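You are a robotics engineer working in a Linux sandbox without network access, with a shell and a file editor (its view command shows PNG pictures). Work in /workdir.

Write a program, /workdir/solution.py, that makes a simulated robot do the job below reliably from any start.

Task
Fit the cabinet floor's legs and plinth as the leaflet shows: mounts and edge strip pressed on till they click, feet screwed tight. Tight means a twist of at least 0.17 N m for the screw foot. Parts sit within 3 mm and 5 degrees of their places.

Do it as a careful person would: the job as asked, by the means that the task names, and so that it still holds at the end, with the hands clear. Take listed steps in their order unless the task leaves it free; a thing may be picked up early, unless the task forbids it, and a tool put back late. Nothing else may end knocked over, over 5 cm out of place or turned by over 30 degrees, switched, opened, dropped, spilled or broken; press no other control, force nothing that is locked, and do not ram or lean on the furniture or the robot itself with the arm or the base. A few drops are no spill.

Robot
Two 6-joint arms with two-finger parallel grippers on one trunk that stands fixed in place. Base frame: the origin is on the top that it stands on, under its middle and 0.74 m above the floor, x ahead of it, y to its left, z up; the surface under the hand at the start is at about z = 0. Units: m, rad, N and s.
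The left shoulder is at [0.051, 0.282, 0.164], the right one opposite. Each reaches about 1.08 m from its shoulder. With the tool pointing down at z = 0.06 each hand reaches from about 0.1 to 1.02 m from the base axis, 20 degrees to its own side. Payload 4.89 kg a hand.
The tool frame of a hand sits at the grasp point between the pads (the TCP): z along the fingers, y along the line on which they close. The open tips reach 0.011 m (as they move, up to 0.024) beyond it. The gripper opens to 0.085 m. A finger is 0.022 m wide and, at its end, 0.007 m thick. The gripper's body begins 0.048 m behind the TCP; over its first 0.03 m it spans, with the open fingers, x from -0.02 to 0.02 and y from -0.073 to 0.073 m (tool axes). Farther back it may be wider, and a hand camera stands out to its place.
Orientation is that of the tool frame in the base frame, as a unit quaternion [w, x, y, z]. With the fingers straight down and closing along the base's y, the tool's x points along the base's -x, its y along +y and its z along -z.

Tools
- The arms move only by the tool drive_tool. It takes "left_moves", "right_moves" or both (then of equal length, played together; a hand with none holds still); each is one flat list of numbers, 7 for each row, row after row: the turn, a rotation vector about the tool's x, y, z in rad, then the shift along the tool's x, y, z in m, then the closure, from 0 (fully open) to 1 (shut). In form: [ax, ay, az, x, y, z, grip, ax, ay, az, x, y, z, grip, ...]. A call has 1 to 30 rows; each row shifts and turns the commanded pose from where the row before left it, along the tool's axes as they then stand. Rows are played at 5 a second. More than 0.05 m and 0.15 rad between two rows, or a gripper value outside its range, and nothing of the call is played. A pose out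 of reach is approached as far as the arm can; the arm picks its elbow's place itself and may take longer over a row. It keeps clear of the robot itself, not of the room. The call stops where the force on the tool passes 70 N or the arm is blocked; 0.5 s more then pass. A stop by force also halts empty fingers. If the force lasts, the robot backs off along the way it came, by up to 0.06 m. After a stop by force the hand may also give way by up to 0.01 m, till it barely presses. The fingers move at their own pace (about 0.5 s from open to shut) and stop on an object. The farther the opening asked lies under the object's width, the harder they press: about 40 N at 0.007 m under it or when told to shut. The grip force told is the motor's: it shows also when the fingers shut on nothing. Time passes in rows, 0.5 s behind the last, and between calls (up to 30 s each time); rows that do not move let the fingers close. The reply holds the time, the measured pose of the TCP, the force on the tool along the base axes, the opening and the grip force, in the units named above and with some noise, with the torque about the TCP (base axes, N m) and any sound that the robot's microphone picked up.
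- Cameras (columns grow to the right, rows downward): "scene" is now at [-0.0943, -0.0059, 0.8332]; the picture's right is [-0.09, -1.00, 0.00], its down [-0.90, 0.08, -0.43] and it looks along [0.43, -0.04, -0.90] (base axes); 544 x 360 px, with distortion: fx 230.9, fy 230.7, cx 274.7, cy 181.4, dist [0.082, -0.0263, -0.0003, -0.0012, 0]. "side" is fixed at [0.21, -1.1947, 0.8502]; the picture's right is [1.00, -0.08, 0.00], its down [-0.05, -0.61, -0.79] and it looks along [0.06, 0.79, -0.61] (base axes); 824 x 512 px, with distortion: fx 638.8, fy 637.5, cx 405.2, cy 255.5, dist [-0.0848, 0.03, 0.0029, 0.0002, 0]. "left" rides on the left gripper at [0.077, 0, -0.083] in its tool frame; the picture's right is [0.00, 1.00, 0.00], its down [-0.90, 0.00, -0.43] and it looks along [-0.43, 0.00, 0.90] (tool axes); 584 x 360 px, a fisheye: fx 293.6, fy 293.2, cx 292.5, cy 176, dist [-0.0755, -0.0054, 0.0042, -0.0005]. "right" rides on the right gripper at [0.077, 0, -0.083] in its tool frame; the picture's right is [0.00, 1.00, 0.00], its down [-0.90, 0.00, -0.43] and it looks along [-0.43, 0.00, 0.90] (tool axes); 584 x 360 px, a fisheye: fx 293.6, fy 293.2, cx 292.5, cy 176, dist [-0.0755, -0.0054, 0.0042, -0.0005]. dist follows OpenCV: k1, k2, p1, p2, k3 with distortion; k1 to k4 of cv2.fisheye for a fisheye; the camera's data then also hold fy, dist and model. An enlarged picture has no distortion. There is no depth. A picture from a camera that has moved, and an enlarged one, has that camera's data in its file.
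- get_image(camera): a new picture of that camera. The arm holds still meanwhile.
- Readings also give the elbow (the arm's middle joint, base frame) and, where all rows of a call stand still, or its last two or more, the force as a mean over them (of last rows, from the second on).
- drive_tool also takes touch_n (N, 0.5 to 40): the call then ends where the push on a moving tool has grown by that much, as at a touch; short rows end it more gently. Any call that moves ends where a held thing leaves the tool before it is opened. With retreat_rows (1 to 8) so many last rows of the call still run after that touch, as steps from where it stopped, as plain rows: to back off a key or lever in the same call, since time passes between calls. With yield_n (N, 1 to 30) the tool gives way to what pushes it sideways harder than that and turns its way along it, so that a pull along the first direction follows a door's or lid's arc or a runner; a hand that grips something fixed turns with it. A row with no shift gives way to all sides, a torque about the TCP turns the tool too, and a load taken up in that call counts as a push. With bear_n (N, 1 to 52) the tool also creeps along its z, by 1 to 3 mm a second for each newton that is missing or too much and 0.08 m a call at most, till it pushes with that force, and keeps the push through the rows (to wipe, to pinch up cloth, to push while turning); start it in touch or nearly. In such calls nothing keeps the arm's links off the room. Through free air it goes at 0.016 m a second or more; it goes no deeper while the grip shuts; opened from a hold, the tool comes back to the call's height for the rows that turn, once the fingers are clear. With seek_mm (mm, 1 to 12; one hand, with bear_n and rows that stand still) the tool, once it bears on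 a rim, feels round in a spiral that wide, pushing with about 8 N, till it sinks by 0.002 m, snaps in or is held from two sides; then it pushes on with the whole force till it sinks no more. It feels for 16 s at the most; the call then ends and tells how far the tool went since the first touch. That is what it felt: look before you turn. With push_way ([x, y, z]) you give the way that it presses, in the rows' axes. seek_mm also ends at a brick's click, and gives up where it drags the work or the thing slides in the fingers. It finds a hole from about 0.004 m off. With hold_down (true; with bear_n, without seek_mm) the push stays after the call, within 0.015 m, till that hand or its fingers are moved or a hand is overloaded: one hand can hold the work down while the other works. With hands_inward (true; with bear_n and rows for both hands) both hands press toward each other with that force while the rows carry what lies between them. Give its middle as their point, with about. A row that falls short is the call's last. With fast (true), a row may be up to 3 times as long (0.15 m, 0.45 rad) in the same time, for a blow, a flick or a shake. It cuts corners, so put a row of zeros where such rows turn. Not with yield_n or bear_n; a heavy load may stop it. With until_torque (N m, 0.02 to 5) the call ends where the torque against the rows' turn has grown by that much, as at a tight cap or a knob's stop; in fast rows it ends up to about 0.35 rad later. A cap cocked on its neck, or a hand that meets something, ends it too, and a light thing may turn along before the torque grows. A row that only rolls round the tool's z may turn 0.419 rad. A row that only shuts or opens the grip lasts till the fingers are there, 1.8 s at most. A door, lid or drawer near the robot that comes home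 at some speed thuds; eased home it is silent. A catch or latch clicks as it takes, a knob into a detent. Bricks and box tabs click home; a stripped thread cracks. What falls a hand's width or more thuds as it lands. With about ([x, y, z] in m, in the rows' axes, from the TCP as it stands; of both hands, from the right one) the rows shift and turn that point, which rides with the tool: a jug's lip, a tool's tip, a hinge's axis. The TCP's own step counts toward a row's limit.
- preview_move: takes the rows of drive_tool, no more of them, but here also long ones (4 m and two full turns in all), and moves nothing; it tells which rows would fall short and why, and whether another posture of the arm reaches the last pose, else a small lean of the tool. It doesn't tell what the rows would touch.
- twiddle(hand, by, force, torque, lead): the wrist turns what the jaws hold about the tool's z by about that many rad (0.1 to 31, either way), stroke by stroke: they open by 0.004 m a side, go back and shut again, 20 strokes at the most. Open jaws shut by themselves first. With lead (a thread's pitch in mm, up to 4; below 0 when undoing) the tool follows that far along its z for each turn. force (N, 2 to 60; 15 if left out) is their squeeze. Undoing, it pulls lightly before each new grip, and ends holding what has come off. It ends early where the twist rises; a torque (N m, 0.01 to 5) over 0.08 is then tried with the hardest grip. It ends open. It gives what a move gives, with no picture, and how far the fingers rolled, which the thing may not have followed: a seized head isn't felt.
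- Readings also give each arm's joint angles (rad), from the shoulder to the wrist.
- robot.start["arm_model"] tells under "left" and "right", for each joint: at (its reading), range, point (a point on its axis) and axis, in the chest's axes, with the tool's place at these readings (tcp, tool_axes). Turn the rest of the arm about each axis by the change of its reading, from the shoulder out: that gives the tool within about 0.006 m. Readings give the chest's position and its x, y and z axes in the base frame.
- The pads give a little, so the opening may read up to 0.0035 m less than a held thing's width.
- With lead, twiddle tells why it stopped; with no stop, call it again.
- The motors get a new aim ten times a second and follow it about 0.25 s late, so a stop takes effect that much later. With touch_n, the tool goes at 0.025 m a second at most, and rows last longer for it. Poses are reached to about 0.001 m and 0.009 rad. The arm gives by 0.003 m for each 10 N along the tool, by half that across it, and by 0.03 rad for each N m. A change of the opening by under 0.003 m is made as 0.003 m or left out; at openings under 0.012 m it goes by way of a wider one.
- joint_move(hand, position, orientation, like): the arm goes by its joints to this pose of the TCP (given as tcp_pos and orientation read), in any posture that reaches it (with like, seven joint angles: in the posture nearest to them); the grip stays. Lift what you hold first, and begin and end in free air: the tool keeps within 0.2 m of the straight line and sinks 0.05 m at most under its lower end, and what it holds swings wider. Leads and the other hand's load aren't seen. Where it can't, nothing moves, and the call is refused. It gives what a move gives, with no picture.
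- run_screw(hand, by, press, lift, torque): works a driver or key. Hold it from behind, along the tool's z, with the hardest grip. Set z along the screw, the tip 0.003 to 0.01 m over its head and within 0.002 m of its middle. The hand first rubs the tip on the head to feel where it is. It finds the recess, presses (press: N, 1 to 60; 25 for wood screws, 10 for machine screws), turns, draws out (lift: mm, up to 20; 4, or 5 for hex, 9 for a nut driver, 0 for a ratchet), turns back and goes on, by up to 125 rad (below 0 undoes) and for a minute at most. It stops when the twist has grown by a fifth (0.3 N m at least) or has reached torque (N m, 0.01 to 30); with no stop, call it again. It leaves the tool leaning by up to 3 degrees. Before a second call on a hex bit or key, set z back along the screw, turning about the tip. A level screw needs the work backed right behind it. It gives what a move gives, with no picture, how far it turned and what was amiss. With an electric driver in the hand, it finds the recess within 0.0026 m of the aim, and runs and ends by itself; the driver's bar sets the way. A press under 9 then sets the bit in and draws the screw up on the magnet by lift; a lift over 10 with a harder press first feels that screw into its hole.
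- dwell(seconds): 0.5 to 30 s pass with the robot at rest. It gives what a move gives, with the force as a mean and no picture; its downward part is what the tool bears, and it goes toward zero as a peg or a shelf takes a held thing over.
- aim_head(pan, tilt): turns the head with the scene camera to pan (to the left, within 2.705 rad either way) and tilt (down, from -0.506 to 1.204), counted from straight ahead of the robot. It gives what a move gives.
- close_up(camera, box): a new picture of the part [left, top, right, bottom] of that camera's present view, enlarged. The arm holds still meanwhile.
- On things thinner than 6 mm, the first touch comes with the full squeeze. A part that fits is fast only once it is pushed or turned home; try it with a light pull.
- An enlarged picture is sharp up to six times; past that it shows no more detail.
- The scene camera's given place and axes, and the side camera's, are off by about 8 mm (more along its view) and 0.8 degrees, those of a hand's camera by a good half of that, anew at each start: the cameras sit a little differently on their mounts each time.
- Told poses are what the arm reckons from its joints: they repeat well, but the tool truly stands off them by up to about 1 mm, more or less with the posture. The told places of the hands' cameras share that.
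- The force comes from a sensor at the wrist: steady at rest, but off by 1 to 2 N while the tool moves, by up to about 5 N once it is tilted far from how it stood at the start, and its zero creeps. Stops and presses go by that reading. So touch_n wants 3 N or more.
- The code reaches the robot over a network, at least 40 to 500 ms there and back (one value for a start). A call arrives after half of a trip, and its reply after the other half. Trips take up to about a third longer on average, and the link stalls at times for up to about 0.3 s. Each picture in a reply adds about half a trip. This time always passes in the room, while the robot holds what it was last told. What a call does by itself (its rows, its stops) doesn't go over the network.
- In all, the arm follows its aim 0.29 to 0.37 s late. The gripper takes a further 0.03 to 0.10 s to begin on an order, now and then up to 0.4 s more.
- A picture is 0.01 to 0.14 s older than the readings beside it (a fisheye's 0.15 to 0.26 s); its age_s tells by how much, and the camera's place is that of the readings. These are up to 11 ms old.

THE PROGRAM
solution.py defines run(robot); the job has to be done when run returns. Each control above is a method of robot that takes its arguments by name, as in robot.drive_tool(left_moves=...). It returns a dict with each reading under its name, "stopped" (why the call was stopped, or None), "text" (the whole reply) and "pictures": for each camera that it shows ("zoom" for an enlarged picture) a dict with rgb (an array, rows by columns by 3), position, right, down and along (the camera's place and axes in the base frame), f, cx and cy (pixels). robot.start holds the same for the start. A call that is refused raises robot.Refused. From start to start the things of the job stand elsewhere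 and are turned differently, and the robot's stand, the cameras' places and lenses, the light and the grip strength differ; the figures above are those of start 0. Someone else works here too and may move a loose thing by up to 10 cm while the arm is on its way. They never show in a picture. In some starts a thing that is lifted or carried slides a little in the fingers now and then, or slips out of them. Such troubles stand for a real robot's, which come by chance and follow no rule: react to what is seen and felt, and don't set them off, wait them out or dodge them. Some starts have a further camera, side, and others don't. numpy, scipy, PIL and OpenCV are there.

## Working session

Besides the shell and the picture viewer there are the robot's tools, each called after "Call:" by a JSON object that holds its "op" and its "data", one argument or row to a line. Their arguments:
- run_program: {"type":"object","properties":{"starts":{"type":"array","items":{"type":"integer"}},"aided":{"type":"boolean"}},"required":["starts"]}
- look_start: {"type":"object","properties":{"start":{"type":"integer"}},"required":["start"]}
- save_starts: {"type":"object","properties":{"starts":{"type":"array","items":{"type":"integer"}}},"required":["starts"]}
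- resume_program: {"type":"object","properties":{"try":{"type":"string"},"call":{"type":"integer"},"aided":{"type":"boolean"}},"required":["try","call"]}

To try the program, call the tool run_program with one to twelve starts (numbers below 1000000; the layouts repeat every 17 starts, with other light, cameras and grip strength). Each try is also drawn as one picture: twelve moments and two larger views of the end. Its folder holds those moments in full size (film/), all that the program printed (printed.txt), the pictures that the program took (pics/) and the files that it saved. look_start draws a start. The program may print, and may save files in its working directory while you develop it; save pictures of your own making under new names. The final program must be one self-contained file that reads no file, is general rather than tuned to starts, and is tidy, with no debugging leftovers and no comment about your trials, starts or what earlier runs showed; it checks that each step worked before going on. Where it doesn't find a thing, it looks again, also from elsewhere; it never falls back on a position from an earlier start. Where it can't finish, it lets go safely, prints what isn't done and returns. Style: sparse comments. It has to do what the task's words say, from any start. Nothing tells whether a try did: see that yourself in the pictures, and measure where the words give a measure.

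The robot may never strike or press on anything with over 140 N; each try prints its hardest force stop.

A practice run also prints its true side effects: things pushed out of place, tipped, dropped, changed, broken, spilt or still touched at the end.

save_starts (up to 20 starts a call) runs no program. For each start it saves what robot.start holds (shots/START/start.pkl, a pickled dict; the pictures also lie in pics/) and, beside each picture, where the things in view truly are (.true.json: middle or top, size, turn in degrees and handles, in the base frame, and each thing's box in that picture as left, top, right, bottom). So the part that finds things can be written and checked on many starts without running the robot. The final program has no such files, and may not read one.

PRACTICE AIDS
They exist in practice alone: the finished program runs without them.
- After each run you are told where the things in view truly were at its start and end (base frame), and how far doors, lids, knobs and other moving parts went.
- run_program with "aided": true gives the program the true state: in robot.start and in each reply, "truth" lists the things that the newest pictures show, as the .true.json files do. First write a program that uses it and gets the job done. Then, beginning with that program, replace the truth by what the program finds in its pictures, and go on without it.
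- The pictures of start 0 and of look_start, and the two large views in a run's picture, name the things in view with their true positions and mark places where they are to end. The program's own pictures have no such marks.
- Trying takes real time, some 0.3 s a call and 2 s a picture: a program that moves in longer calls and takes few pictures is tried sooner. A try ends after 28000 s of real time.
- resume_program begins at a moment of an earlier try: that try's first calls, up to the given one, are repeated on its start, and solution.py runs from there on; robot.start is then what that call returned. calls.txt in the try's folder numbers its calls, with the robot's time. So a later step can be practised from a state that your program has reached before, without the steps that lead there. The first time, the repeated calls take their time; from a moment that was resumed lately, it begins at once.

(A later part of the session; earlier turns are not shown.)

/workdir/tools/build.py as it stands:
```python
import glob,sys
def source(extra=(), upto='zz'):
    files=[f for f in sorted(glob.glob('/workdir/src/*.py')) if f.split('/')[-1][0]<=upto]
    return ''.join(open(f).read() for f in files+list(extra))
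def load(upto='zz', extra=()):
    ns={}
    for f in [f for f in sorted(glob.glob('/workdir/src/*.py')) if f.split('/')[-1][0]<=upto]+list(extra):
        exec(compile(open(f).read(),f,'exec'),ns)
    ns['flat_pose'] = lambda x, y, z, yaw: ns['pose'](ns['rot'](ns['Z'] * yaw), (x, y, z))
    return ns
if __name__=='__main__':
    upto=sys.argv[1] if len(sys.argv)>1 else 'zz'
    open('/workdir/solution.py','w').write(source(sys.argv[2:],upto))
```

```bash
cd /workdir && python tools/build.py zz exp/dbg.py && grep -n '.\{121,\}' src/*.py; wc -l src/*.py solution.py; cat exp/dbg.py | head -150
```

```text
    89 src/a_geom.py
    77 src/b_solid.py
   190 src/c_arm.py
    97 src/d_kit.py
   111 src/e_view.py
   110 src/f_fit.py
   286 src/g_find.py
   261 src/h_robot.py
   147 src/i_survey.py
   225 src/j_plan.py
   209 src/k_carry.py
   562 src/l_job.py
  2465 solution.py
  4829 total


# ================================================================ development only
import time, traceback, pickle
LOG = open('log.txt', 'w')
flat_pose = lambda x, y, z, yaw: pose(rot(Z * yaw), (x, y, z))
def log(*a): print('%5.0f' % Spy.now, '#%d' % Spy.calls, *a, file=LOG, flush=True)
mm = lambda v: '(' + ','.join('%.1f' % (1000 * x) for x in np.atleast_1d(v)) + ')'
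dg = lambda a: '%.1f' % math.degrees(a)
NAMES = {'panel': 'cabinet', 'mount': 'leg mount', 'clip': 'plinth clip', 'foot': 'screw foot', 'board': 'plinth board', 'strip': 'plinth edge'}
REC = open('replies.pkl', 'wb')
def bare(r): return {**r, 'pictures': {k: {a: b for a, b in p.items() if a != 'rgb'} for k, p in (r.get('pictures') or {}).items()}}
class Spy:
    now, calls, truth, last = 0.0, 0, [], ''
    def __init__(s, r): s.r, s.start, s.Refused = r, r.start, r.Refused
    def __getattr__(s, name):
        def call(**kw):
            out = getattr(s.r, name)(**kw); Spy.calls += 1; Spy.now = out.get('time', Spy.now)
            if name == 'get_image': Spy.truth = (Spy.truth if Spy.last == name else []) + (out.get('truth') or [])
            Spy.last = name; pickle.dump((name, kw, bare(out)), REC); REC.flush()
            if name == 'get_image' and out.get('heard'): log('     HEARD', out['heard'])
            if name == 'drive_tool':
                side = 'left' if 'left_moves' in kw else 'right'; opt = {k: v for k, v in kw.items() if 'moves' not in k and k != 'push_way'}
                if out.get('heard') or opt or out['stopped']:
                    log('    ', side[0], opt, len(kw[side + '_moves']) // 7, 'p', mm(out[side + '_tcp_pos']), 'F', out[side + '_force'], 'T', out[side + '_torque'], 'gap', out[side + '_finger_gap'], 'q5', out[side + '_joint angles'][6], 'HEARD ' + str(out['heard']) if out.get('heard') else '', (out['stopped'] or '')[:110])
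            return out
        return call
def err(t):
    c = [u for u in Spy.truth if u['name'].startswith(NAMES.get(t.kind.name, '?'))]
    if not c: return 'at ' + mm(t.centre())
    u = min(c, key=lambda u: np.linalg.norm(u['centre'] - t.centre()))
    T = flat_pose(0, 0, 0, math.radians(u['yaw'])) @ pose(tipped(u.get('tilt', 0)))
    yaw = wrap(yaw_of(t.T) - math.radians(u['yaw']), math.pi) if t.kind.period else 0
    return 'err %s yaw %s tilt %s/%s' % (mm(t.centre() - u['centre']), dg(yaw), dg(angle_between(t.T[:3, 2], Z)), u.get('tilt', 0))
def spy(cls, name, show):
    old = getattr(cls, name)
    def new(s, *a, **k):
        t = time.process_time()
        try: out = old(s, *a, **k)
        except Setback as e: log(name, 'SETBACK', e); raise
        except Exception: log(name, 'SETBACK XBUG', traceback.format_exc()); raise
        text = show(s, out, *a, **k)
        if text: log(name, text, '[%.1fs]' % (time.process_time() - t) if time.process_time() - t > 2 else '')
        return out
    setattr(cls, name, new)
ln = lambda T: round(math.degrees(angle_between(T[:3, 2], -Z)))
spy(Job, 'survey', lambda s, o: ' '.join('%s%d%s' % (t.kind.name[:2], 100 * t.score, mm(t.centre()).replace('.0', '')) for t in s.things))
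spy(Job, 'next_move', lambda s, m, *a: 'NONE' if not m else '%s %s %s cost %.1f w%d lean %d,%d %s to %s' % (m.hand.side, m.thing.kind.name, mm(m.thing.centre()), m.cost, 1000 * m.width, ln(m.thing.T @ m.grasp), ln(m.target @ m.grasp), 'FINAL' if m.final else 'detour', mm(m.target[:3, 3])))
spy(Job, 'inspect', lambda s, o, t, v: err(t))
spy(Job, 'take', lambda s, o, m: '%s gap %.1f' % (o, 1000 * m.hand.gap))
spy(Job, 'check_hold', lambda s, o, h, v: '%.2f %s hold %s' % (o, err(h.load), mm(inv(h.hold)[:3, 3])))
spy(Job, 'follow_panel', lambda s, o, v: '%s %s at %s %s' % (o, err(s.panel), mm(s.panel.T[:3, 3]), dg(yaw_of(s.panel.T))))
spy(Job, 'track_plinth', lambda s, o, v: '%.2f %s off %s lean %s' % (o, err(s.slots[-2].part), mm(s.slots[-2].place[:3, 3] - PLINTH), dg(-math.asin(s.slots[-2].place[1, 2]))))
spy(Job, 'relatch', lambda s, o, slot: '%s loose %d' % (mm(slot.part.centre()), s.unsnapped()))
spy(Job, 'low_side', lambda s, o, a: '' if o is None and not a else '%s %s' % (o, np.round(s.up, 3)))
spy(Job, 'level_panel', lambda s, o: '')
spy(Job, 'press_strip', lambda s, o: 'loose %d' % s.unsnapped())
spy(Job, 'lower', lambda s, o, *a: mm(o))
spy(Job, 'search', lambda s, o, k, *a, **kw: '' if o and not a else '%s %s' % (k.name, o))
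spy(Job, 'look', lambda s, o, p, *a, **k: '%s %s' % (mm(p), bool(o)))
spy(Job, 'watch', lambda s, o, h, *a: 'none' if len(o) < 2 else 'from %s in tool' % mm(inv(h.T)[:3, :3] @ ((o[1].T @ CAMERA)[:3, 3] - h.load.centre())))
spy(Job, 'stroke', lambda s, o, h, slot, a: '%s turned %.1f' % (o, slot.turned))
for _n in 'click_in', 'slide_on', 'drop_in', 'cap': spy(Job, _n, lambda s, o, h, slot: '%s h %s' % (o, mm(s.height(h, slot))))
def checkpoint(s):
    sol = lambda o: (o.T, o.half, o.corner, o.grow)
    pickle.dump(dict(things=[(t.kind.name.upper(), t.T, t.score) for t in s.things], top=sol(s.top), fixtures=[sol(f) for f in s.fixtures],
        slots=[(s.things.index(k.part) if k.part else None, k.place, k.done, k.turned) for k in s.slots], start=FIRST,
        hands=[(h.eye.T, h.eye.tone, h.opening, None) for h in s.hands], state=bare(s.state), calls=Spy.calls), open('ck_%d.pkl' % Spy.calls, 'wb'))
def restore(s, ck):
    s.things = [Thing(globals()[k], T, sc) for k, T, sc in ck['things']]; s.homes = {t.kind: t.T for t in s.things}; s.panel = s.of(PANEL)[0]
    s.top, s.fixtures = Solid(*ck['top']), [Solid(*f) for f in ck['fixtures']]; s.state.update(ck['state']); Spy.calls = ck['calls']
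    for k, (i, k.place, k.done, k.turned) in ((k, v) for k, v in zip(s.slots, ck['slots'])): k.part = None if i is None else s.things[i]
    if 'home' in ck: s.state.update(snaps=ck['home'], pops=0)
    for h, v in zip(s.hands, ck['hands']): h.eye.T, h.eye.tone, h.opening, _ = v; h.eye.casts = [h.eye.tone] * 7
spy(Job, 'fill', lambda s, o, slot: '======== %s %s loose %d' % (slot.kind.name, o, s.unsnapped()))
def truth_line(): 
    seen = {}
    for t in Spy.truth:
        if any(k in t['name'] for k in ('clip', 'board', 'panel', 'mount', 'strip')): seen[(t['name'].split()[1][:2], *[round(1000 * v) for v in t['centre']])] = t['tilt']
    return ' '.join('%s(%d,%d,%d t%d)' % (*k, v) for k, v in seen.items())
spy(Job, 'check', lambda s, o, slot: checkpoint(s) or '')
spy(Job, 'true_up', lambda s, o: '%s %s' % (s.upright, truth_line()))
spy(Job, 'straighten', lambda s, o, h: 'F %s h %s' % (np.round(s.panel.T[:3, :3].T @ (h.reading('force') - h.tare[0]), 1), mm((inv(s.panel.T) @ h.T @ h.hold)[:3, 3] - PLINTH)))
spy(Job, 'review', lambda s, o, t, v: '%s %s %s z %s' % (t.kind.name, o, err(t), np.round(t.T[:3, 2], 1)))
spy(Job, 'track', lambda s, o, v: '')
spy(Job, 'screw', lambda s, o, v: '')
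spy(Job, 'finish', lambda s, o: 'loose %d' % s.unsnapped())
spy(Job, 'recover', lambda s, o: '')
spy(Job, 'seat', lambda s, o, *a: '')
_run = run
def run(robot):
    global FIRST
    robot = Spy(robot); FIRST = robot.start
    if robot.start.get('time', 0) > 1:
        ck = pickle.load(open(open('/workdir/exp/resume.txt').read().strip(), 'rb')); FIRST = robot.start = ck['start']
        Job.survey = lambda s: restore(s, ck); _c = Job.check; c0 = ck['calls']
        Job.check = lambda s, slot: Spy.calls > c0 and _c(s, slot)
    pickle.dump(bare(robot.start), REC)
    try: _run(robot)
    except Exception: log(traceback.format_exc()); print(traceback.format_exc()[-600:])
    log('cpu', time.process_time())
```

```bash
cd /workdir && cp -r src /tmp/src_056 && OMP_NUM_THREADS=1 timeout 500 python exp/smoke.py 2 2>&1 | tail -8; grep -c inj solution.py
```

```text
m True 119/1s | m True 174/4s | m True 237/4s | m True 301/2s | c True 375/1s | c True 413/1s | f True 562/3s | f True 672/2s | f True 780/1s | f True 893/1s | b True 967/1s | s True 1321/2s | end 1327.0000000000844
0
```

Call:
{"op": "run_program", "data": {
  "starts": [103,108,109,110,111,112,113,114,115,116,117,118],
  "aided": true
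}}

```text
start 103: the program ran to its end; ended at 1498 s after 659 calls; force stops 0; side effects: none; picture: runs/056_start103/film.png
truly, at the start (base frame, m): cabinet floor panel middle [0.228, -0.171, 0.012], turned -13.0 degrees; plinth clip middle [0.479, 0.163, 0.015], turned 53.0 degrees; plinth clip middle [0.513, -0.504, 0.015], turned -83.0 degrees; plinth board middle [0.34, 0.06, 0.047], turned 0.0 degrees; leg mount middle [0.344, 0.301, 0.02], turned 1.0 degrees; screw foot middle [0.108, 0.225, 0.028], turned 17.0 degrees; leg mount middle [0.298, -0.362, 0.02], turned 89.0 degrees; screw foot middle [0.192, -0.579, 0.028], turned 51.0 degrees; leg mount middle [0.444, 0.28, 0.02], turned -171.0 degrees; screw foot middle [0.196, 0.158, 0.028], turned 142.0 degrees; leg mount middle [0.195, -0.359, 0.02], turned -73.0 degrees; screw foot middle [0.343, -0.594, 0.028], turned 52.0 degrees; plinth edge strip middle [0.488, -0.268, 0.008], turned -92.0 degrees; leaflet middle [0.633, -0.103, 0.133], turned -89.0 degrees; taped screw carton middle [0.71, -0.7, 0.03], turned -98.0 degrees
truly, at the end (base frame, m): cabinet floor panel middle [0.229, -0.171, 0.012], turned -13.0 degrees; plinth clip middle [0.316, -0.261, 0.041], turned -14.0 degrees; plinth clip middle [0.112, -0.213, 0.041], turned -13.0 degrees; plinth board middle [0.208, -0.26, 0.069], turned 167.0 degrees; leg mount middle [0.32, -0.246, 0.041], turned -14.0 degrees; screw foot middle [0.139, -0.097, 0.083], turned -7.0 degrees; leg mount middle [0.139, -0.097, 0.041], turned -14.0 degrees; screw foot middle [0.115, -0.198, 0.083], turned -138.0 degrees; leg mount middle [0.343, -0.145, 0.041], turned -13.0 degrees; screw foot middle [0.343, -0.145, 0.083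], turned 138.0 degrees; leg mount middle [0.115, -0.198, 0.041], turned -13.0 degrees; screw foot middle [0.32, -0.246, 0.083], turned 123.0 degrees; plinth edge strip middle [0.208, -0.261, 0.103], turned 167.0 degrees
Setback: a clip was not gripped well
Setback: the clip has shifted too far in the fingers
Setback: the fingers met something on the way to a board
All parts are fitted.

start 108: the program ran to its end; ended at 1063 s after 504 calls; force stops 0; side effects: none; picture: runs/056_start108/film.png
truly, at the start (base frame, m): cabinet floor panel middle [0.304, -0.064, 0.012], turned 91.0 degrees; plinth clip middle [0.546, 0.259, 0.015], turned 160.0 degrees; plinth clip middle [0.448, -0.534, 0.015], turned 84.0 degrees; plinth board middle [0.29, 0.11, 0.047], turned 0.0 degrees; leg mount middle [0.112, 0.286, 0.02], turned -47.0 degrees; screw foot middle [0.105, 0.188, 0.02], turned -83.0 degrees; leg mount middle [0.368, -0.282, 0.025], turned 102.0 degrees; screw foot middle [0.08, -0.548, 0.02], turned -100.0 degrees; leg mount middle [0.11, 0.082, 0.02], turned -165.0 degrees; screw foot middle [0.35, 0.299, 0.028], turned 17.0 degrees; leg mount middle [0.248, -0.324, 0.034], turned -102.0 degrees; screw foot middle [0.393, -0.393, 0.028], turned 103.0 degrees; plinth edge strip middle [0.29, -0.31, 0.008], turned 0.0 degrees; leaflet middle [0.601, -0.079, 0.133], turned -97.0 degrees
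truly, at the end (base frame, m): cabinet floor panel middle [0.304, -0.064, 0.012], turned 91.0 degrees; plinth clip middle [0.369, 0.042, 0.041], turned 90.0 degrees; plinth clip middle [0.372, -0.167, 0.041], turned 91.0 degrees; plinth board middle [0.395, -0.062, 0.069], turned 91.0 degrees; leg mount middle [0.354, 0.042, 0.041], turned 90.0 degrees; screw foot middle [0.253, -0.169, 0.083], turned -28.0 degrees; leg mount middle [0.357, -0.168, 0.041], turned -90.0 degrees; screw foot middle [0.357, -0.168, 0.083], turned 127.0 degrees; leg mount middle [0.25, 0.04, 0.041], turned -90.0 degrees; screw foot middle [0.25, 0.04, 0.083], turned 21.0 degrees; leg mount middle [0.253, -0.169, 0.041], turned -90.0 degrees; screw foot middle [0.354, 0.042, 0.083], turned 171.0 degrees; plinth edge strip middle [0.395, -0.062, 0.103], turned 91.0 degrees
All parts are fitted.

start 109: the program ran to its end; ended at 1106 s after 542 calls; force stops 0; side effects: none; picture: runs/056_start109/film.png
truly, at the start (base frame, m): cabinet floor panel middle [0.31, -0.11, 0.012], turned -170.0 degrees; plinth clip middle [0.545, 0.216, 0.015], turned 54.0 degrees; plinth clip middle [0.622, -0.477, 0.015], turned -73.0 degrees; plinth board middle [0.34, 0.06, 0.047], turned 0.0 degrees; leg mount middle [0.173, 0.253, 0.02], turned -129.0 degrees; screw foot middle [0.091, 0.105, 0.028], turned 98.0 degrees; leg mount middle [0.445, -0.578, 0.02], turned -4.0 degrees; screw foot middle [0.288, -0.288, 0.031], turned 1.0 degrees; leg mount middle [0.414, 0.138, 0.02], turned -144.0 degrees; screw foot middle [0.294, 0.341, 0.028], turned -86.0 degrees; leg mount middle [0.218, -0.387, 0.027], turned -53.0 degrees; screw foot middle [0.366, -0.595, 0.028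], turned 65.0 degrees; plinth edge strip middle [0.34, -0.36, 0.008], turned 0.0 degrees; leaflet middle [0.634, -0.212, 0.133], turned -93.0 degrees
truly, at the end (base frame, m): cabinet floor panel middle [0.308, -0.109, 0.012], turned -170.0 degrees; plinth clip middle [0.4, -0.025, 0.041], turned -170.0 degrees; plinth clip middle [0.193, -0.061, 0.041], turned -171.0 degrees; plinth board middle [0.293, -0.019, 0.069], turned 10.0 degrees; leg mount middle [0.403, -0.039, 0.041], turned -171.0 degrees; screw foot middle [0.214, -0.179, 0.083], turned 71.0 degrees; leg mount middle [0.421, -0.142, 0.041], turned -171.0 degrees; screw foot middle [0.403, -0.039, 0.083], turned 48.0 degrees; leg mount middle [0.196, -0.076, 0.041], turned -171.0 degrees; screw foot middle [0.196, -0.076, 0.083], turned -158.0 degrees; leg mount middle [0.214, -0.179, 0.041], turned -171.0 degrees; screw foot middle [0.421, -0.142, 0.083], turned 148.0 degrees; plinth edge strip middle [0.293, -0.018, 0.103], turned 10.0 degrees
All parts are fitted.

start 110: the program ran to its end; ended at 1184 s after 507 calls; force stops 0; side effects: none; picture: runs/056_start110/film.png
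truly, at the start (base frame, m): cabinet floor panel middle [0.33, -0.05, 0.012], turned -90.0 degrees; plinth clip middle [0.556, 0.286, 0.015], turned 89.0 degrees; plinth clip middle [0.575, -0.311, 0.015], turned -8.0 degrees; plinth board middle [0.34, 0.16, 0.047], turned 0.0 degrees; leg mount middle [0.308, 0.404, 0.02], turned -12.0 degrees; screw foot middle [0.185, 0.275, 0.028], turned -55.0 degrees; leg mount middle [0.4, -0.286, 0.029], turned 179.0 degrees; screw foot middle [0.034, -0.262, 0.028], turned -156.0 degrees; leg mount middle [0.167, 0.011, 0.02], turned -121.0 degrees; screw foot middle [0.4, 0.383, 0.028], turned 3.0 degrees; leg mount middle [0.228, -0.261, 0.031], turned -173.0 degrees; screw foot middle [0.166, -0.527, 0.028], turned 21.0 degrees; plinth edge strip middle [0.34, -0.26, 0.008], turned 0.0 degrees; leaflet middle [0.655, -0.027, 0.133], turned -92.0 degrees; taped screw carton middle [0.71, -0.6, 0.03], turned -98.0 degrees
truly, at the end (base frame, m): cabinet floor panel middle [0.33, -0.05, 0.012], turned -90.0 degrees; plinth clip middle [0.263, 0.055, 0.041], turned -91.0 degrees; plinth clip middle [0.262, -0.154, 0.041], turned -91.0 degrees; plinth board middle [0.238, -0.049, 0.069], turned -90.0 degrees; leg mount middle [0.382, -0.155, 0.041], turned -91.0 degrees; screw foot middle [0.382, -0.155, 0.083], turned -96.0 degrees; leg mount middle [0.382, 0.055, 0.041], turned -91.0 degrees; screw foot middle [0.278, 0.055, 0.083], turned -109.0 degrees; leg mount middle [0.278, 0.055, 0.041], turned 89.0 degrees; screw foot middle [0.382, 0.055, 0.083], turned -35.0 degrees; leg mount middle [0.277, -0.155, 0.041], turned -91.0 degrees; screw foot middle [0.277, -0.155, 0.083], turned 169.0 degrees; plinth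 edge strip middle [0.238, -0.049, 0.103], turned 90.0 degrees
All parts are fitted.

start 111: the program ran to its end; ended at 1168 s after 551 calls; force stops 0; side effects: none; picture: runs/056_start111/film.png
truly, at the start (base frame, m): cabinet floor panel middle [0.213, -0.012, 0.012], turned -95.0 degrees; plinth clip middle [0.461, 0.332, 0.015], turned 176.0 degrees; plinth clip middle [0.406, -0.275, 0.015], turned -170.0 degrees; plinth board middle [0.34, 0.21, 0.047], turned 0.0 degrees; leg mount middle [0.285, 0.437, 0.02], turned 81.0 degrees; screw foot middle [0.359, 0.523, 0.028], turned -53.0 degrees; leg mount middle [0.484, -0.392, 0.02], turned -178.0 degrees; screw foot middle [0.249, -0.49, 0.028], turned -116.0 degrees; leg mount middle [0.345, 0.29, 0.044], turned -90.0 degrees; screw foot middle [0.606, 0.337, 0.028], turned 129.0 degrees; leg mount middle [0.451, -0.005, 0.021], turned 122.0 degrees; screw foot middle [0.411, -0.368, 0.02], turned 133.0 degrees; plinth edge strip middle [0.34, -0.21, 0.008], turned 0.0 degrees; leaflet middle [0.637, 0.03, 0.133], turned -85.0 degrees; taped screw carton middle [0.71, -0.55, 0.03], turned -98.0 degrees
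truly, at the end (base frame, m): cabinet floor panel middle [0.272, -0.017, 0.012], turned -95.0 degrees; plinth clip middle [0.214, 0.093, 0.041], turned -95.0 degrees; plinth clip middle [0.196, -0.116, 0.041], turned -95.0 degrees; plinth board middle [0.181, -0.009, 0.069], turned 85.0 degrees; leg mount middle [0.211, -0.117, 0.041], turned -96.0 degrees; screw foot middle [0.211, -0.117, 0.083], turned 158.0 degrees; leg mount middle [0.315, -0.126, 0.041], turned -96.0 degrees; screw foot middle [0.315, -0.126, 0.083], turned -3.0 degrees; leg mount middle [0.332, 0.084, 0.041], turned -95.0 degrees; screw foot middle [0.332, 0.084, 0.083], turned 98.0 degrees; leg mount middle [0.229, 0.092, 0.041], turned 85.0 degrees; screw foot middle [0.229, 0.092, 0.083], turned -41.0 degrees; plinth edge strip middle [0.18, -0.009, 0.103], turned -95.0 degrees
All parts are fitted.

start 112: the program ran to its end; ended at 1258 s after 590 calls; force stops 0; side effects: none; picture: runs/056_start112/film.png
truly, at the start (base frame, m): cabinet floor panel middle [0.349, -0.161, 0.012], turned 101.0 degrees; plinth clip middle [0.489, 0.134, 0.015], turned 62.0 degrees; plinth clip middle [0.414, -0.456, 0.015], turned 173.0 degrees; plinth board middle [0.34, 0.06, 0.047], turned 0.0 degrees; leg mount middle [0.182, -0.133, 0.02], turned 99.0 degrees; screw foot middle [0.104, 0.086, 0.028], turned -134.0 degrees; leg mount middle [0.527, -0.458, 0.02], turned 119.0 degrees; screw foot middle [0.424, -0.598, 0.028], turned -77.0 degrees; leg mount middle [0.272, 0.295, 0.02], turned 61.0 degrees; screw foot middle [0.625, 0.13, 0.028], turned 17.0 degrees; leg mount middle [0.184, -0.248, 0.02], turned 25.0 degrees; screw foot middle [0.153, -0.567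, 0.028], turned -78.0 degrees; plinth edge strip middle [0.357, -0.374, 0.008], turned -6.0 degrees; leaflet middle [0.655, -0.186, 0.133], turned -91.0 degrees
truly, at the end (base frame, m): cabinet floor panel middle [0.348, -0.161, 0.012], turned 101.0 degrees; plinth clip middle [0.395, -0.046, 0.041], turned 100.0 degrees; plinth clip middle [0.434, -0.252, 0.041], turned 100.0 degrees; plinth board middle [0.439, -0.145, 0.069], turned 101.0 degrees; leg mount middle [0.38, -0.048, 0.041], turned 100.0 degrees; screw foot middle [0.419, -0.255, 0.083], turned -119.0 degrees; leg mount middle [0.419, -0.255, 0.041], turned -80.0 degrees; screw foot middle [0.38, -0.048, 0.083], turned 11.0 degrees; leg mount middle [0.317, -0.274, 0.041], turned -80.0 degrees; screw foot middle [0.278, -0.067, 0.083], turned 24.0 degrees; leg mount middle [0.278, -0.067, 0.041], turned -80.0 degrees; screw foot middle [0.317, -0.274, 0.083], turned 63.0 degrees; plinth edge strip middle [0.439, -0.144, 0.103], turned 101.0 degrees
Setback: the right arm was held up (stopped in row 5 (right hand): the held thing left the tool; the commanded pose is now the measured one)
All parts are fitted.

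start 113: the program ran to its end; ended at 1189 s after 553 calls; force stops 0; side effects: none; picture: runs/056_start113/film.png
truly, at the start (base frame, m): cabinet floor panel middle [0.296, 0.013, 0.012], turned 9.0 degrees; plinth clip middle [0.552, 0.356, 0.015], turned -49.0 degrees; plinth clip middle [0.498, -0.316, 0.015], turned 163.0 degrees; plinth board middle [0.34, 0.26, 0.047], turned 0.0 degrees; leg mount middle [0.276, 0.289, 0.045], turned 0.0 degrees; screw foot middle [0.201, 0.425, 0.028], turned 116.0 degrees; leg mount middle [0.243, -0.428, 0.02], turned 56.0 degrees; screw foot middle [0.355, -0.394, 0.028], turned -62.0 degrees; leg mount middle [0.309, 0.538, 0.02], turned 170.0 degrees; screw foot middle [0.402, 0.475, 0.028], turned 61.0 degrees; leg mount middle [0.17, -0.338, 0.02], turned -17.0 degrees; screw foot middle [0.556, -0.22, 0.028], turned 167.0 degrees; plinth edge strip middle [0.225, -0.15, 0.008], turned 3.0 degrees; leaflet middle [0.649, 0.053, 0.133], turned -97.0 degrees; taped screw carton middle [0.71, -0.5, 0.03], turned -98.0 degrees
truly, at the end (base frame, m): cabinet floor panel middle [0.296, 0.014, 0.012], turned 9.0 degrees; plinth clip middle [0.201, -0.068, 0.041], turned 8.0 degrees; plinth clip middle [0.409, -0.037, 0.041], turned 8.0 degrees; plinth board middle [0.31, -0.076, 0.069], turned 9.0 degrees; leg mount middle [0.199, -0.053, 0.041], turned 7.0 degrees; screw foot middle [0.392, 0.081, 0.083], turned 170.0 degrees; leg mount middle [0.392, 0.081, 0.041], turned 8.0 degrees; screw foot middle [0.199, -0.053, 0.083], turned -23.0 degrees; leg mount middle [0.407, -0.022, 0.041], turned -172.0 degrees; screw foot middle [0.407, -0.022, 0.083], turned -10.0 degrees; leg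 mount middle [0.184, 0.05, 0.041], turned 8.0 degrees; screw foot middle [0.184, 0.05, 0.083], turned 2.0 degrees; plinth edge strip middle [0.31, -0.077, 0.103], turned -172.0 degrees
Setback: the right arm was held up (stopped in row 5 (right hand): the held thing left the tool; the commanded pose is now the measured one)
Setback: a foot is not where it was
Setback: a foot is not where it was
All parts are fitted.

start 114: the program ran to its end; ended at 980 s after 514 calls; force stops 0; side effects: none; picture: runs/056_start114/film.png
truly, at the start (base frame, m): cabinet floor panel middle [0.33, 0.15, 0.012], turned -90.0 degrees; plinth clip middle [0.511, 0.425, 0.015], turned -34.0 degrees; plinth clip middle [0.047, -0.116, 0.015], turned 84.0 degrees; plinth board middle [0.34, 0.36, 0.047], turned 0.0 degrees; leg mount middle [0.255, 0.44, 0.044], turned -90.0 degrees; screw foot middle [0.146, 0.522, 0.028], turned -165.0 degrees; leg mount middle [0.469, -0.246, 0.02], turned -100.0 degrees; screw foot middle [0.34, -0.299, 0.028], turned 30.0 degrees; leg mount middle [0.147, 0.176, 0.02], turned -23.0 degrees; screw foot middle [0.406, 0.524, 0.028], turned -165.0 degrees; leg mount middle [0.437, -0.183, 0.02], turned -37.0 degrees; screw foot middle [0.345, -0.225, 0.036], turned -90.0 degrees; plinth edge strip middle [0.327, -0.058, 0.008], turned 0.0 degrees; leaflet middle [0.622, 0.08, 0.133], turned -92.0 degrees
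truly, at the end (base frame, m): cabinet floor panel middle [0.33, 0.15, 0.012], turned -90.0 degrees; plinth clip middle [0.263, 0.046, 0.041], turned -91.0 degrees; plinth clip middle [0.262, 0.255, 0.041], turned -90.0 degrees; plinth board middle [0.238, 0.15, 0.069], turned -90.0 degrees; leg mount middle [0.382, 0.045, 0.041], turned -91.0 degrees; screw foot middle [0.277, 0.255, 0.083], turned 107.0 degrees; leg mount middle [0.277, 0.255, 0.041], turned -91.0 degrees; screw foot middle [0.278, 0.045, 0.083], turned 93.0 degrees; leg mount middle [0.278, 0.045, 0.041], turned -91.0 degrees; screw foot middle [0.381, 0.255, 0.083], turned -160.0 degrees; leg mount middle [0.381, 0.255, 0.041], turned -91.0 degrees; screw foot middle [0.382, 0.045, 0.083], turned -52.0 degrees; plinth edge strip middle [0.238, 0.15, 0.103], turned 90.0 degrees
All parts are fitted.

start 115: the program ran to its end; ended at 1140 s after 545 calls; force stops 0; side effects: none; picture: runs/056_start115/film.png
truly, at the start (base frame, m): cabinet floor panel middle [0.261, -0.012, 0.012], turned -180.0 degrees; plinth clip middle [0.546, 0.201, 0.015], turned 95.0 degrees; plinth clip middle [0.476, -0.392, 0.015], turned 45.0 degrees; plinth board middle [0.34, 0.16, 0.047], turned 0.0 degrees; leg mount middle [0.527, 0.293, 0.02], turned 38.0 degrees; screw foot middle [0.187, 0.343, 0.028], turned -138.0 degrees; leg mount middle [0.275, -0.521, 0.02], turned -63.0 degrees; screw foot middle [0.178, -0.48, 0.02], turned -39.0 degrees; leg mount middle [0.423, 0.336, 0.02], turned -12.0 degrees; screw foot middle [0.335, 0.405, 0.02], turned 28.0 degrees; leg mount middle [0.183, -0.302, 0.02], turned 138.0 degrees; screw foot middle [0.105, -0.203, 0.028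], turned 88.0 degrees; plinth edge strip middle [0.34, -0.26, 0.008], turned 0.0 degrees; leaflet middle [0.634, -0.12, 0.133], turned -88.0 degrees; taped screw carton middle [0.71, -0.6, 0.03], turned -98.0 degrees
truly, at the end (base frame, m): cabinet floor panel middle [0.261, -0.013, 0.012], turned 180.0 degrees; plinth clip middle [0.366, 0.054, 0.041], turned 179.0 degrees; plinth clip middle [0.156, 0.055, 0.041], turned 179.0 degrees; plinth board middle [0.261, 0.079, 0.069], turned 0.0 degrees; leg mount middle [0.366, 0.039, 0.041], turned 179.0 degrees; screw foot middle [0.365, -0.065, 0.083], turned -144.0 degrees; leg mount middle [0.155, -0.064, 0.041], turned 179.0 degrees; screw foot middle [0.155, -0.064, 0.083], turned 53.0 degrees; leg mount middle [0.156, 0.04, 0.041], turned -1.0 degrees; screw foot middle [0.156, 0.04, 0.083], turned 90.0 degrees; leg mount middle [0.365, -0.065, 0.041], turned 179.0 degrees; screw foot middle [0.366, 0.039, 0.083], turned 138.0 degrees; plinth edge strip middle [0.261, 0.08, 0.103], turned 0.0 degrees
Setback: the right arm was held up (stopped in row 6 (right hand): the held thing left the tool; the commanded pose is now the measured one)
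Setback: the left arm was held up (stopped in row 4 (left hand): the held thing left the tool; the commanded pose is now the measured one)
Setback: the left arm was held up (stopped in row 4 (left hand): the held thing left the tool; the commanded pose is now the measured one)
Setback: the fingers met something on the way to a strip
All parts are fitted.

start 116: the program ran to its end; ended at 1035 s after 514 calls; force stops 0; side effects: none; picture: runs/056_start116/film.png
truly, at the start (base frame, m): cabinet floor panel middle [0.247, -0.075, 0.012], turned -28.0 degrees; plinth clip middle [0.511, 0.215, 0.015], turned -133.0 degrees; plinth clip middle [0.245, -0.576, 0.015], turned -118.0 degrees; plinth board middle [0.34, 0.11, 0.047], turned 0.0 degrees; leg mount middle [0.186, 0.153, 0.02], turned 26.0 degrees; screw foot middle [0.117, 0.302, 0.028], turned -81.0 degrees; leg mount middle [0.527, -0.374, 0.02], turned 97.0 degrees; screw foot middle [0.477, -0.462, 0.028], turned 83.0 degrees; leg mount middle [0.345, 0.19, 0.044], turned -90.0 degrees; screw foot middle [0.293, 0.366, 0.028], turned 169.0 degrees; leg mount middle [0.27, -0.285, 0.028], turned -19.0 degrees; screw foot middle [0.419, -0.403, 0.02], turned 83.0 degrees; plinth edge strip middle [0.256, -0.316, 0.008], turned 7.0 degrees; leaflet middle [0.642, -0.11, 0.133], turned -85.0 degrees; taped screw carton middle [0.71, -0.65, 0.03], turned -98.0 degrees
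truly, at the end (base frame, m): cabinet floor panel middle [0.247, -0.075, 0.012], turned -27.0 degrees; plinth clip middle [0.123, -0.086, 0.041], turned -28.0 degrees; plinth clip middle [0.309, -0.182, 0.041], turned -28.0 degrees; plinth board middle [0.205, -0.156, 0.069], turned -27.0 degrees; leg mount middle [0.13, -0.073, 0.041], turned -28.0 degrees; screw foot middle [0.13, -0.073, 0.083], turned -84.0 degrees; leg mount middle [0.317, -0.169, 0.041], turned -28.0 degrees; screw foot middle [0.364, -0.076, 0.083], turned 142.0 degrees; leg mount middle [0.364, -0.076, 0.041], turned -28.0 degrees; screw foot middle [0.178, 0.02, 0.083], turned 93.0 degrees; leg mount middle [0.178, 0.02, 0.041], turned 152.0 degrees; screw foot middle [0.317, -0.169, 0.083], turned 104.0 degrees; plinth edge strip middle [0.204, -0.156, 0.103], turned -27.0 degrees
All parts are fitted.

start 117: the program ran to its end; ended at 1166 s after 519 calls; force stops 0; side effects: none; picture: runs/056_start117/film.png
truly, at the start (base frame, m): cabinet floor panel middle [0.332, 0.142, 0.012], turned 0.0 degrees; plinth clip middle [0.304, 0.627, 0.015], turned 137.0 degrees; plinth clip middle [0.485, -0.154, 0.015], turned 96.0 degrees; plinth board middle [0.34, 0.36, 0.047], turned 0.0 degrees; leg mount middle [0.255, 0.44, 0.044], turned -90.0 degrees; screw foot middle [0.187, 0.542, 0.028], turned 108.0 degrees; leg mount middle [0.3, -0.067, 0.02], turned 60.0 degrees; screw foot middle [0.345, -0.324, 0.028], turned -7.0 degrees; leg mount middle [0.146, 0.313, 0.02], turned -143.0 degrees; screw foot middle [0.468, 0.492, 0.028], turned 6.0 degrees; leg mount middle [0.194, -0.211, 0.02], turned 11.0 degrees; screw foot middle [0.401, -0.053,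 0.028], turned -8.0 degrees; plinth edge strip middle [0.157, -0.148, 0.008], turned 81.0 degrees; taped screw carton middle [0.71, -0.4, 0.03], turned -98.0 degrees
truly, at the end (base frame, m): cabinet floor panel middle [0.332, 0.141, 0.012], turned 0.0 degrees; plinth clip middle [0.227, 0.073, 0.041], turned 0.0 degrees; plinth clip middle [0.437, 0.075, 0.041], turned 0.0 degrees; plinth board middle [0.331, 0.05, 0.069], turned -180.0 degrees; leg mount middle [0.437, 0.09, 0.041], turned 179.0 degrees; screw foot middle [0.227, 0.193, 0.083], turned 108.0 degrees; leg mount middle [0.437, 0.194, 0.041], turned 179.0 degrees; screw foot middle [0.227, 0.089, 0.083], turned 14.0 degrees; leg mount middle [0.227, 0.089, 0.041], turned 0.0 degrees; screw foot middle [0.437, 0.194, 0.083], turned -32.0 degrees; leg mount middle [0.227, 0.193, 0.041], turned -1.0 degrees; screw foot middle [0.437, 0.09, 0.083], turned 13.0 degrees; plinth edge strip middle [0.331, 0.049, 0.103], turned 0.0 degrees
Setback: the left arm found no free way
All parts are fitted.

start 118: the program ran to its end; ended at 1044 s after 521 calls; force stops 0; side effects: none; picture: runs/056_start118/film.png
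truly, at the start (base frame, m): cabinet floor panel middle [0.287, 0.015, 0.012], turned -2.0 degrees; plinth clip middle [0.493, 0.343, 0.015], turned -178.0 degrees; plinth clip middle [0.632, -0.239, 0.015], turned 61.0 degrees; plinth board middle [0.34, 0.26, 0.047], turned 0.0 degrees; leg mount middle [0.186, 0.388, 0.02], turned 122.0 degrees; screw foot middle [0.202, 0.504, 0.028], turned 99.0 degrees; leg mount middle [0.507, -0.243, 0.02], turned -50.0 degrees; screw foot middle [0.255, -0.384, 0.028], turned 47.0 degrees; leg mount middle [0.261, 0.177, 0.023], turned -82.0 degrees; screw foot middle [0.345, 0.425, 0.036], turned -90.0 degrees; leg mount middle [0.15, -0.184, 0.028], turned -155.0 degrees; screw foot middle [0.146, -0.266, 0.028], turned 165.0 degrees; plinth edge strip middle [0.276, -0.155, 0.008], turned -2.0 degrees; taped screw carton middle [0.71, -0.5, 0.03], turned -98.0 degrees; leaflet middle [0.617, 0.066, 0.133], turned -91.0 degrees
truly, at the end (base frame, m): cabinet floor panel middle [0.287, 0.015, 0.012], turned -1.0 degrees; plinth clip middle [0.391, -0.055, 0.041], turned -2.0 degrees; plinth clip middle [0.181, -0.049, 0.042], turned -2.0 degrees; plinth board middle [0.284, -0.077, 0.068], turned -2.0 degrees; leg mount middle [0.181, -0.034, 0.041], turned -2.0 degrees; screw foot middle [0.183, 0.07, 0.083], turned -6.0 degrees; leg mount middle [0.394, 0.065, 0.041], turned -2.0 degrees; screw foot middle [0.181, -0.034, 0.083], turned 72.0 degrees; leg mount middle [0.183, 0.07, 0.041], turned 178.0 degrees; screw foot middle [0.394, 0.065, 0.083], turned -130.0 degrees; leg mount middle [0.391, -0.039, 0.041], turned 178.0 degrees; screw foot middle [0.391, -0.039, 0.083], turned -143.0 degrees; plinth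 edge strip middle [0.284, -0.079, 0.103], turned -2.0 degrees
Setback: the left arm was held up (stopped in row 6 (left hand): the held thing left the tool; the commanded pose is now the measured one)
Setback: the right arm was held up (stopped in row 6 (right hand): the held thing left the tool; the commanded pose is now the measured one)
Setback: a mount is not where it was
All parts are fitted.
```

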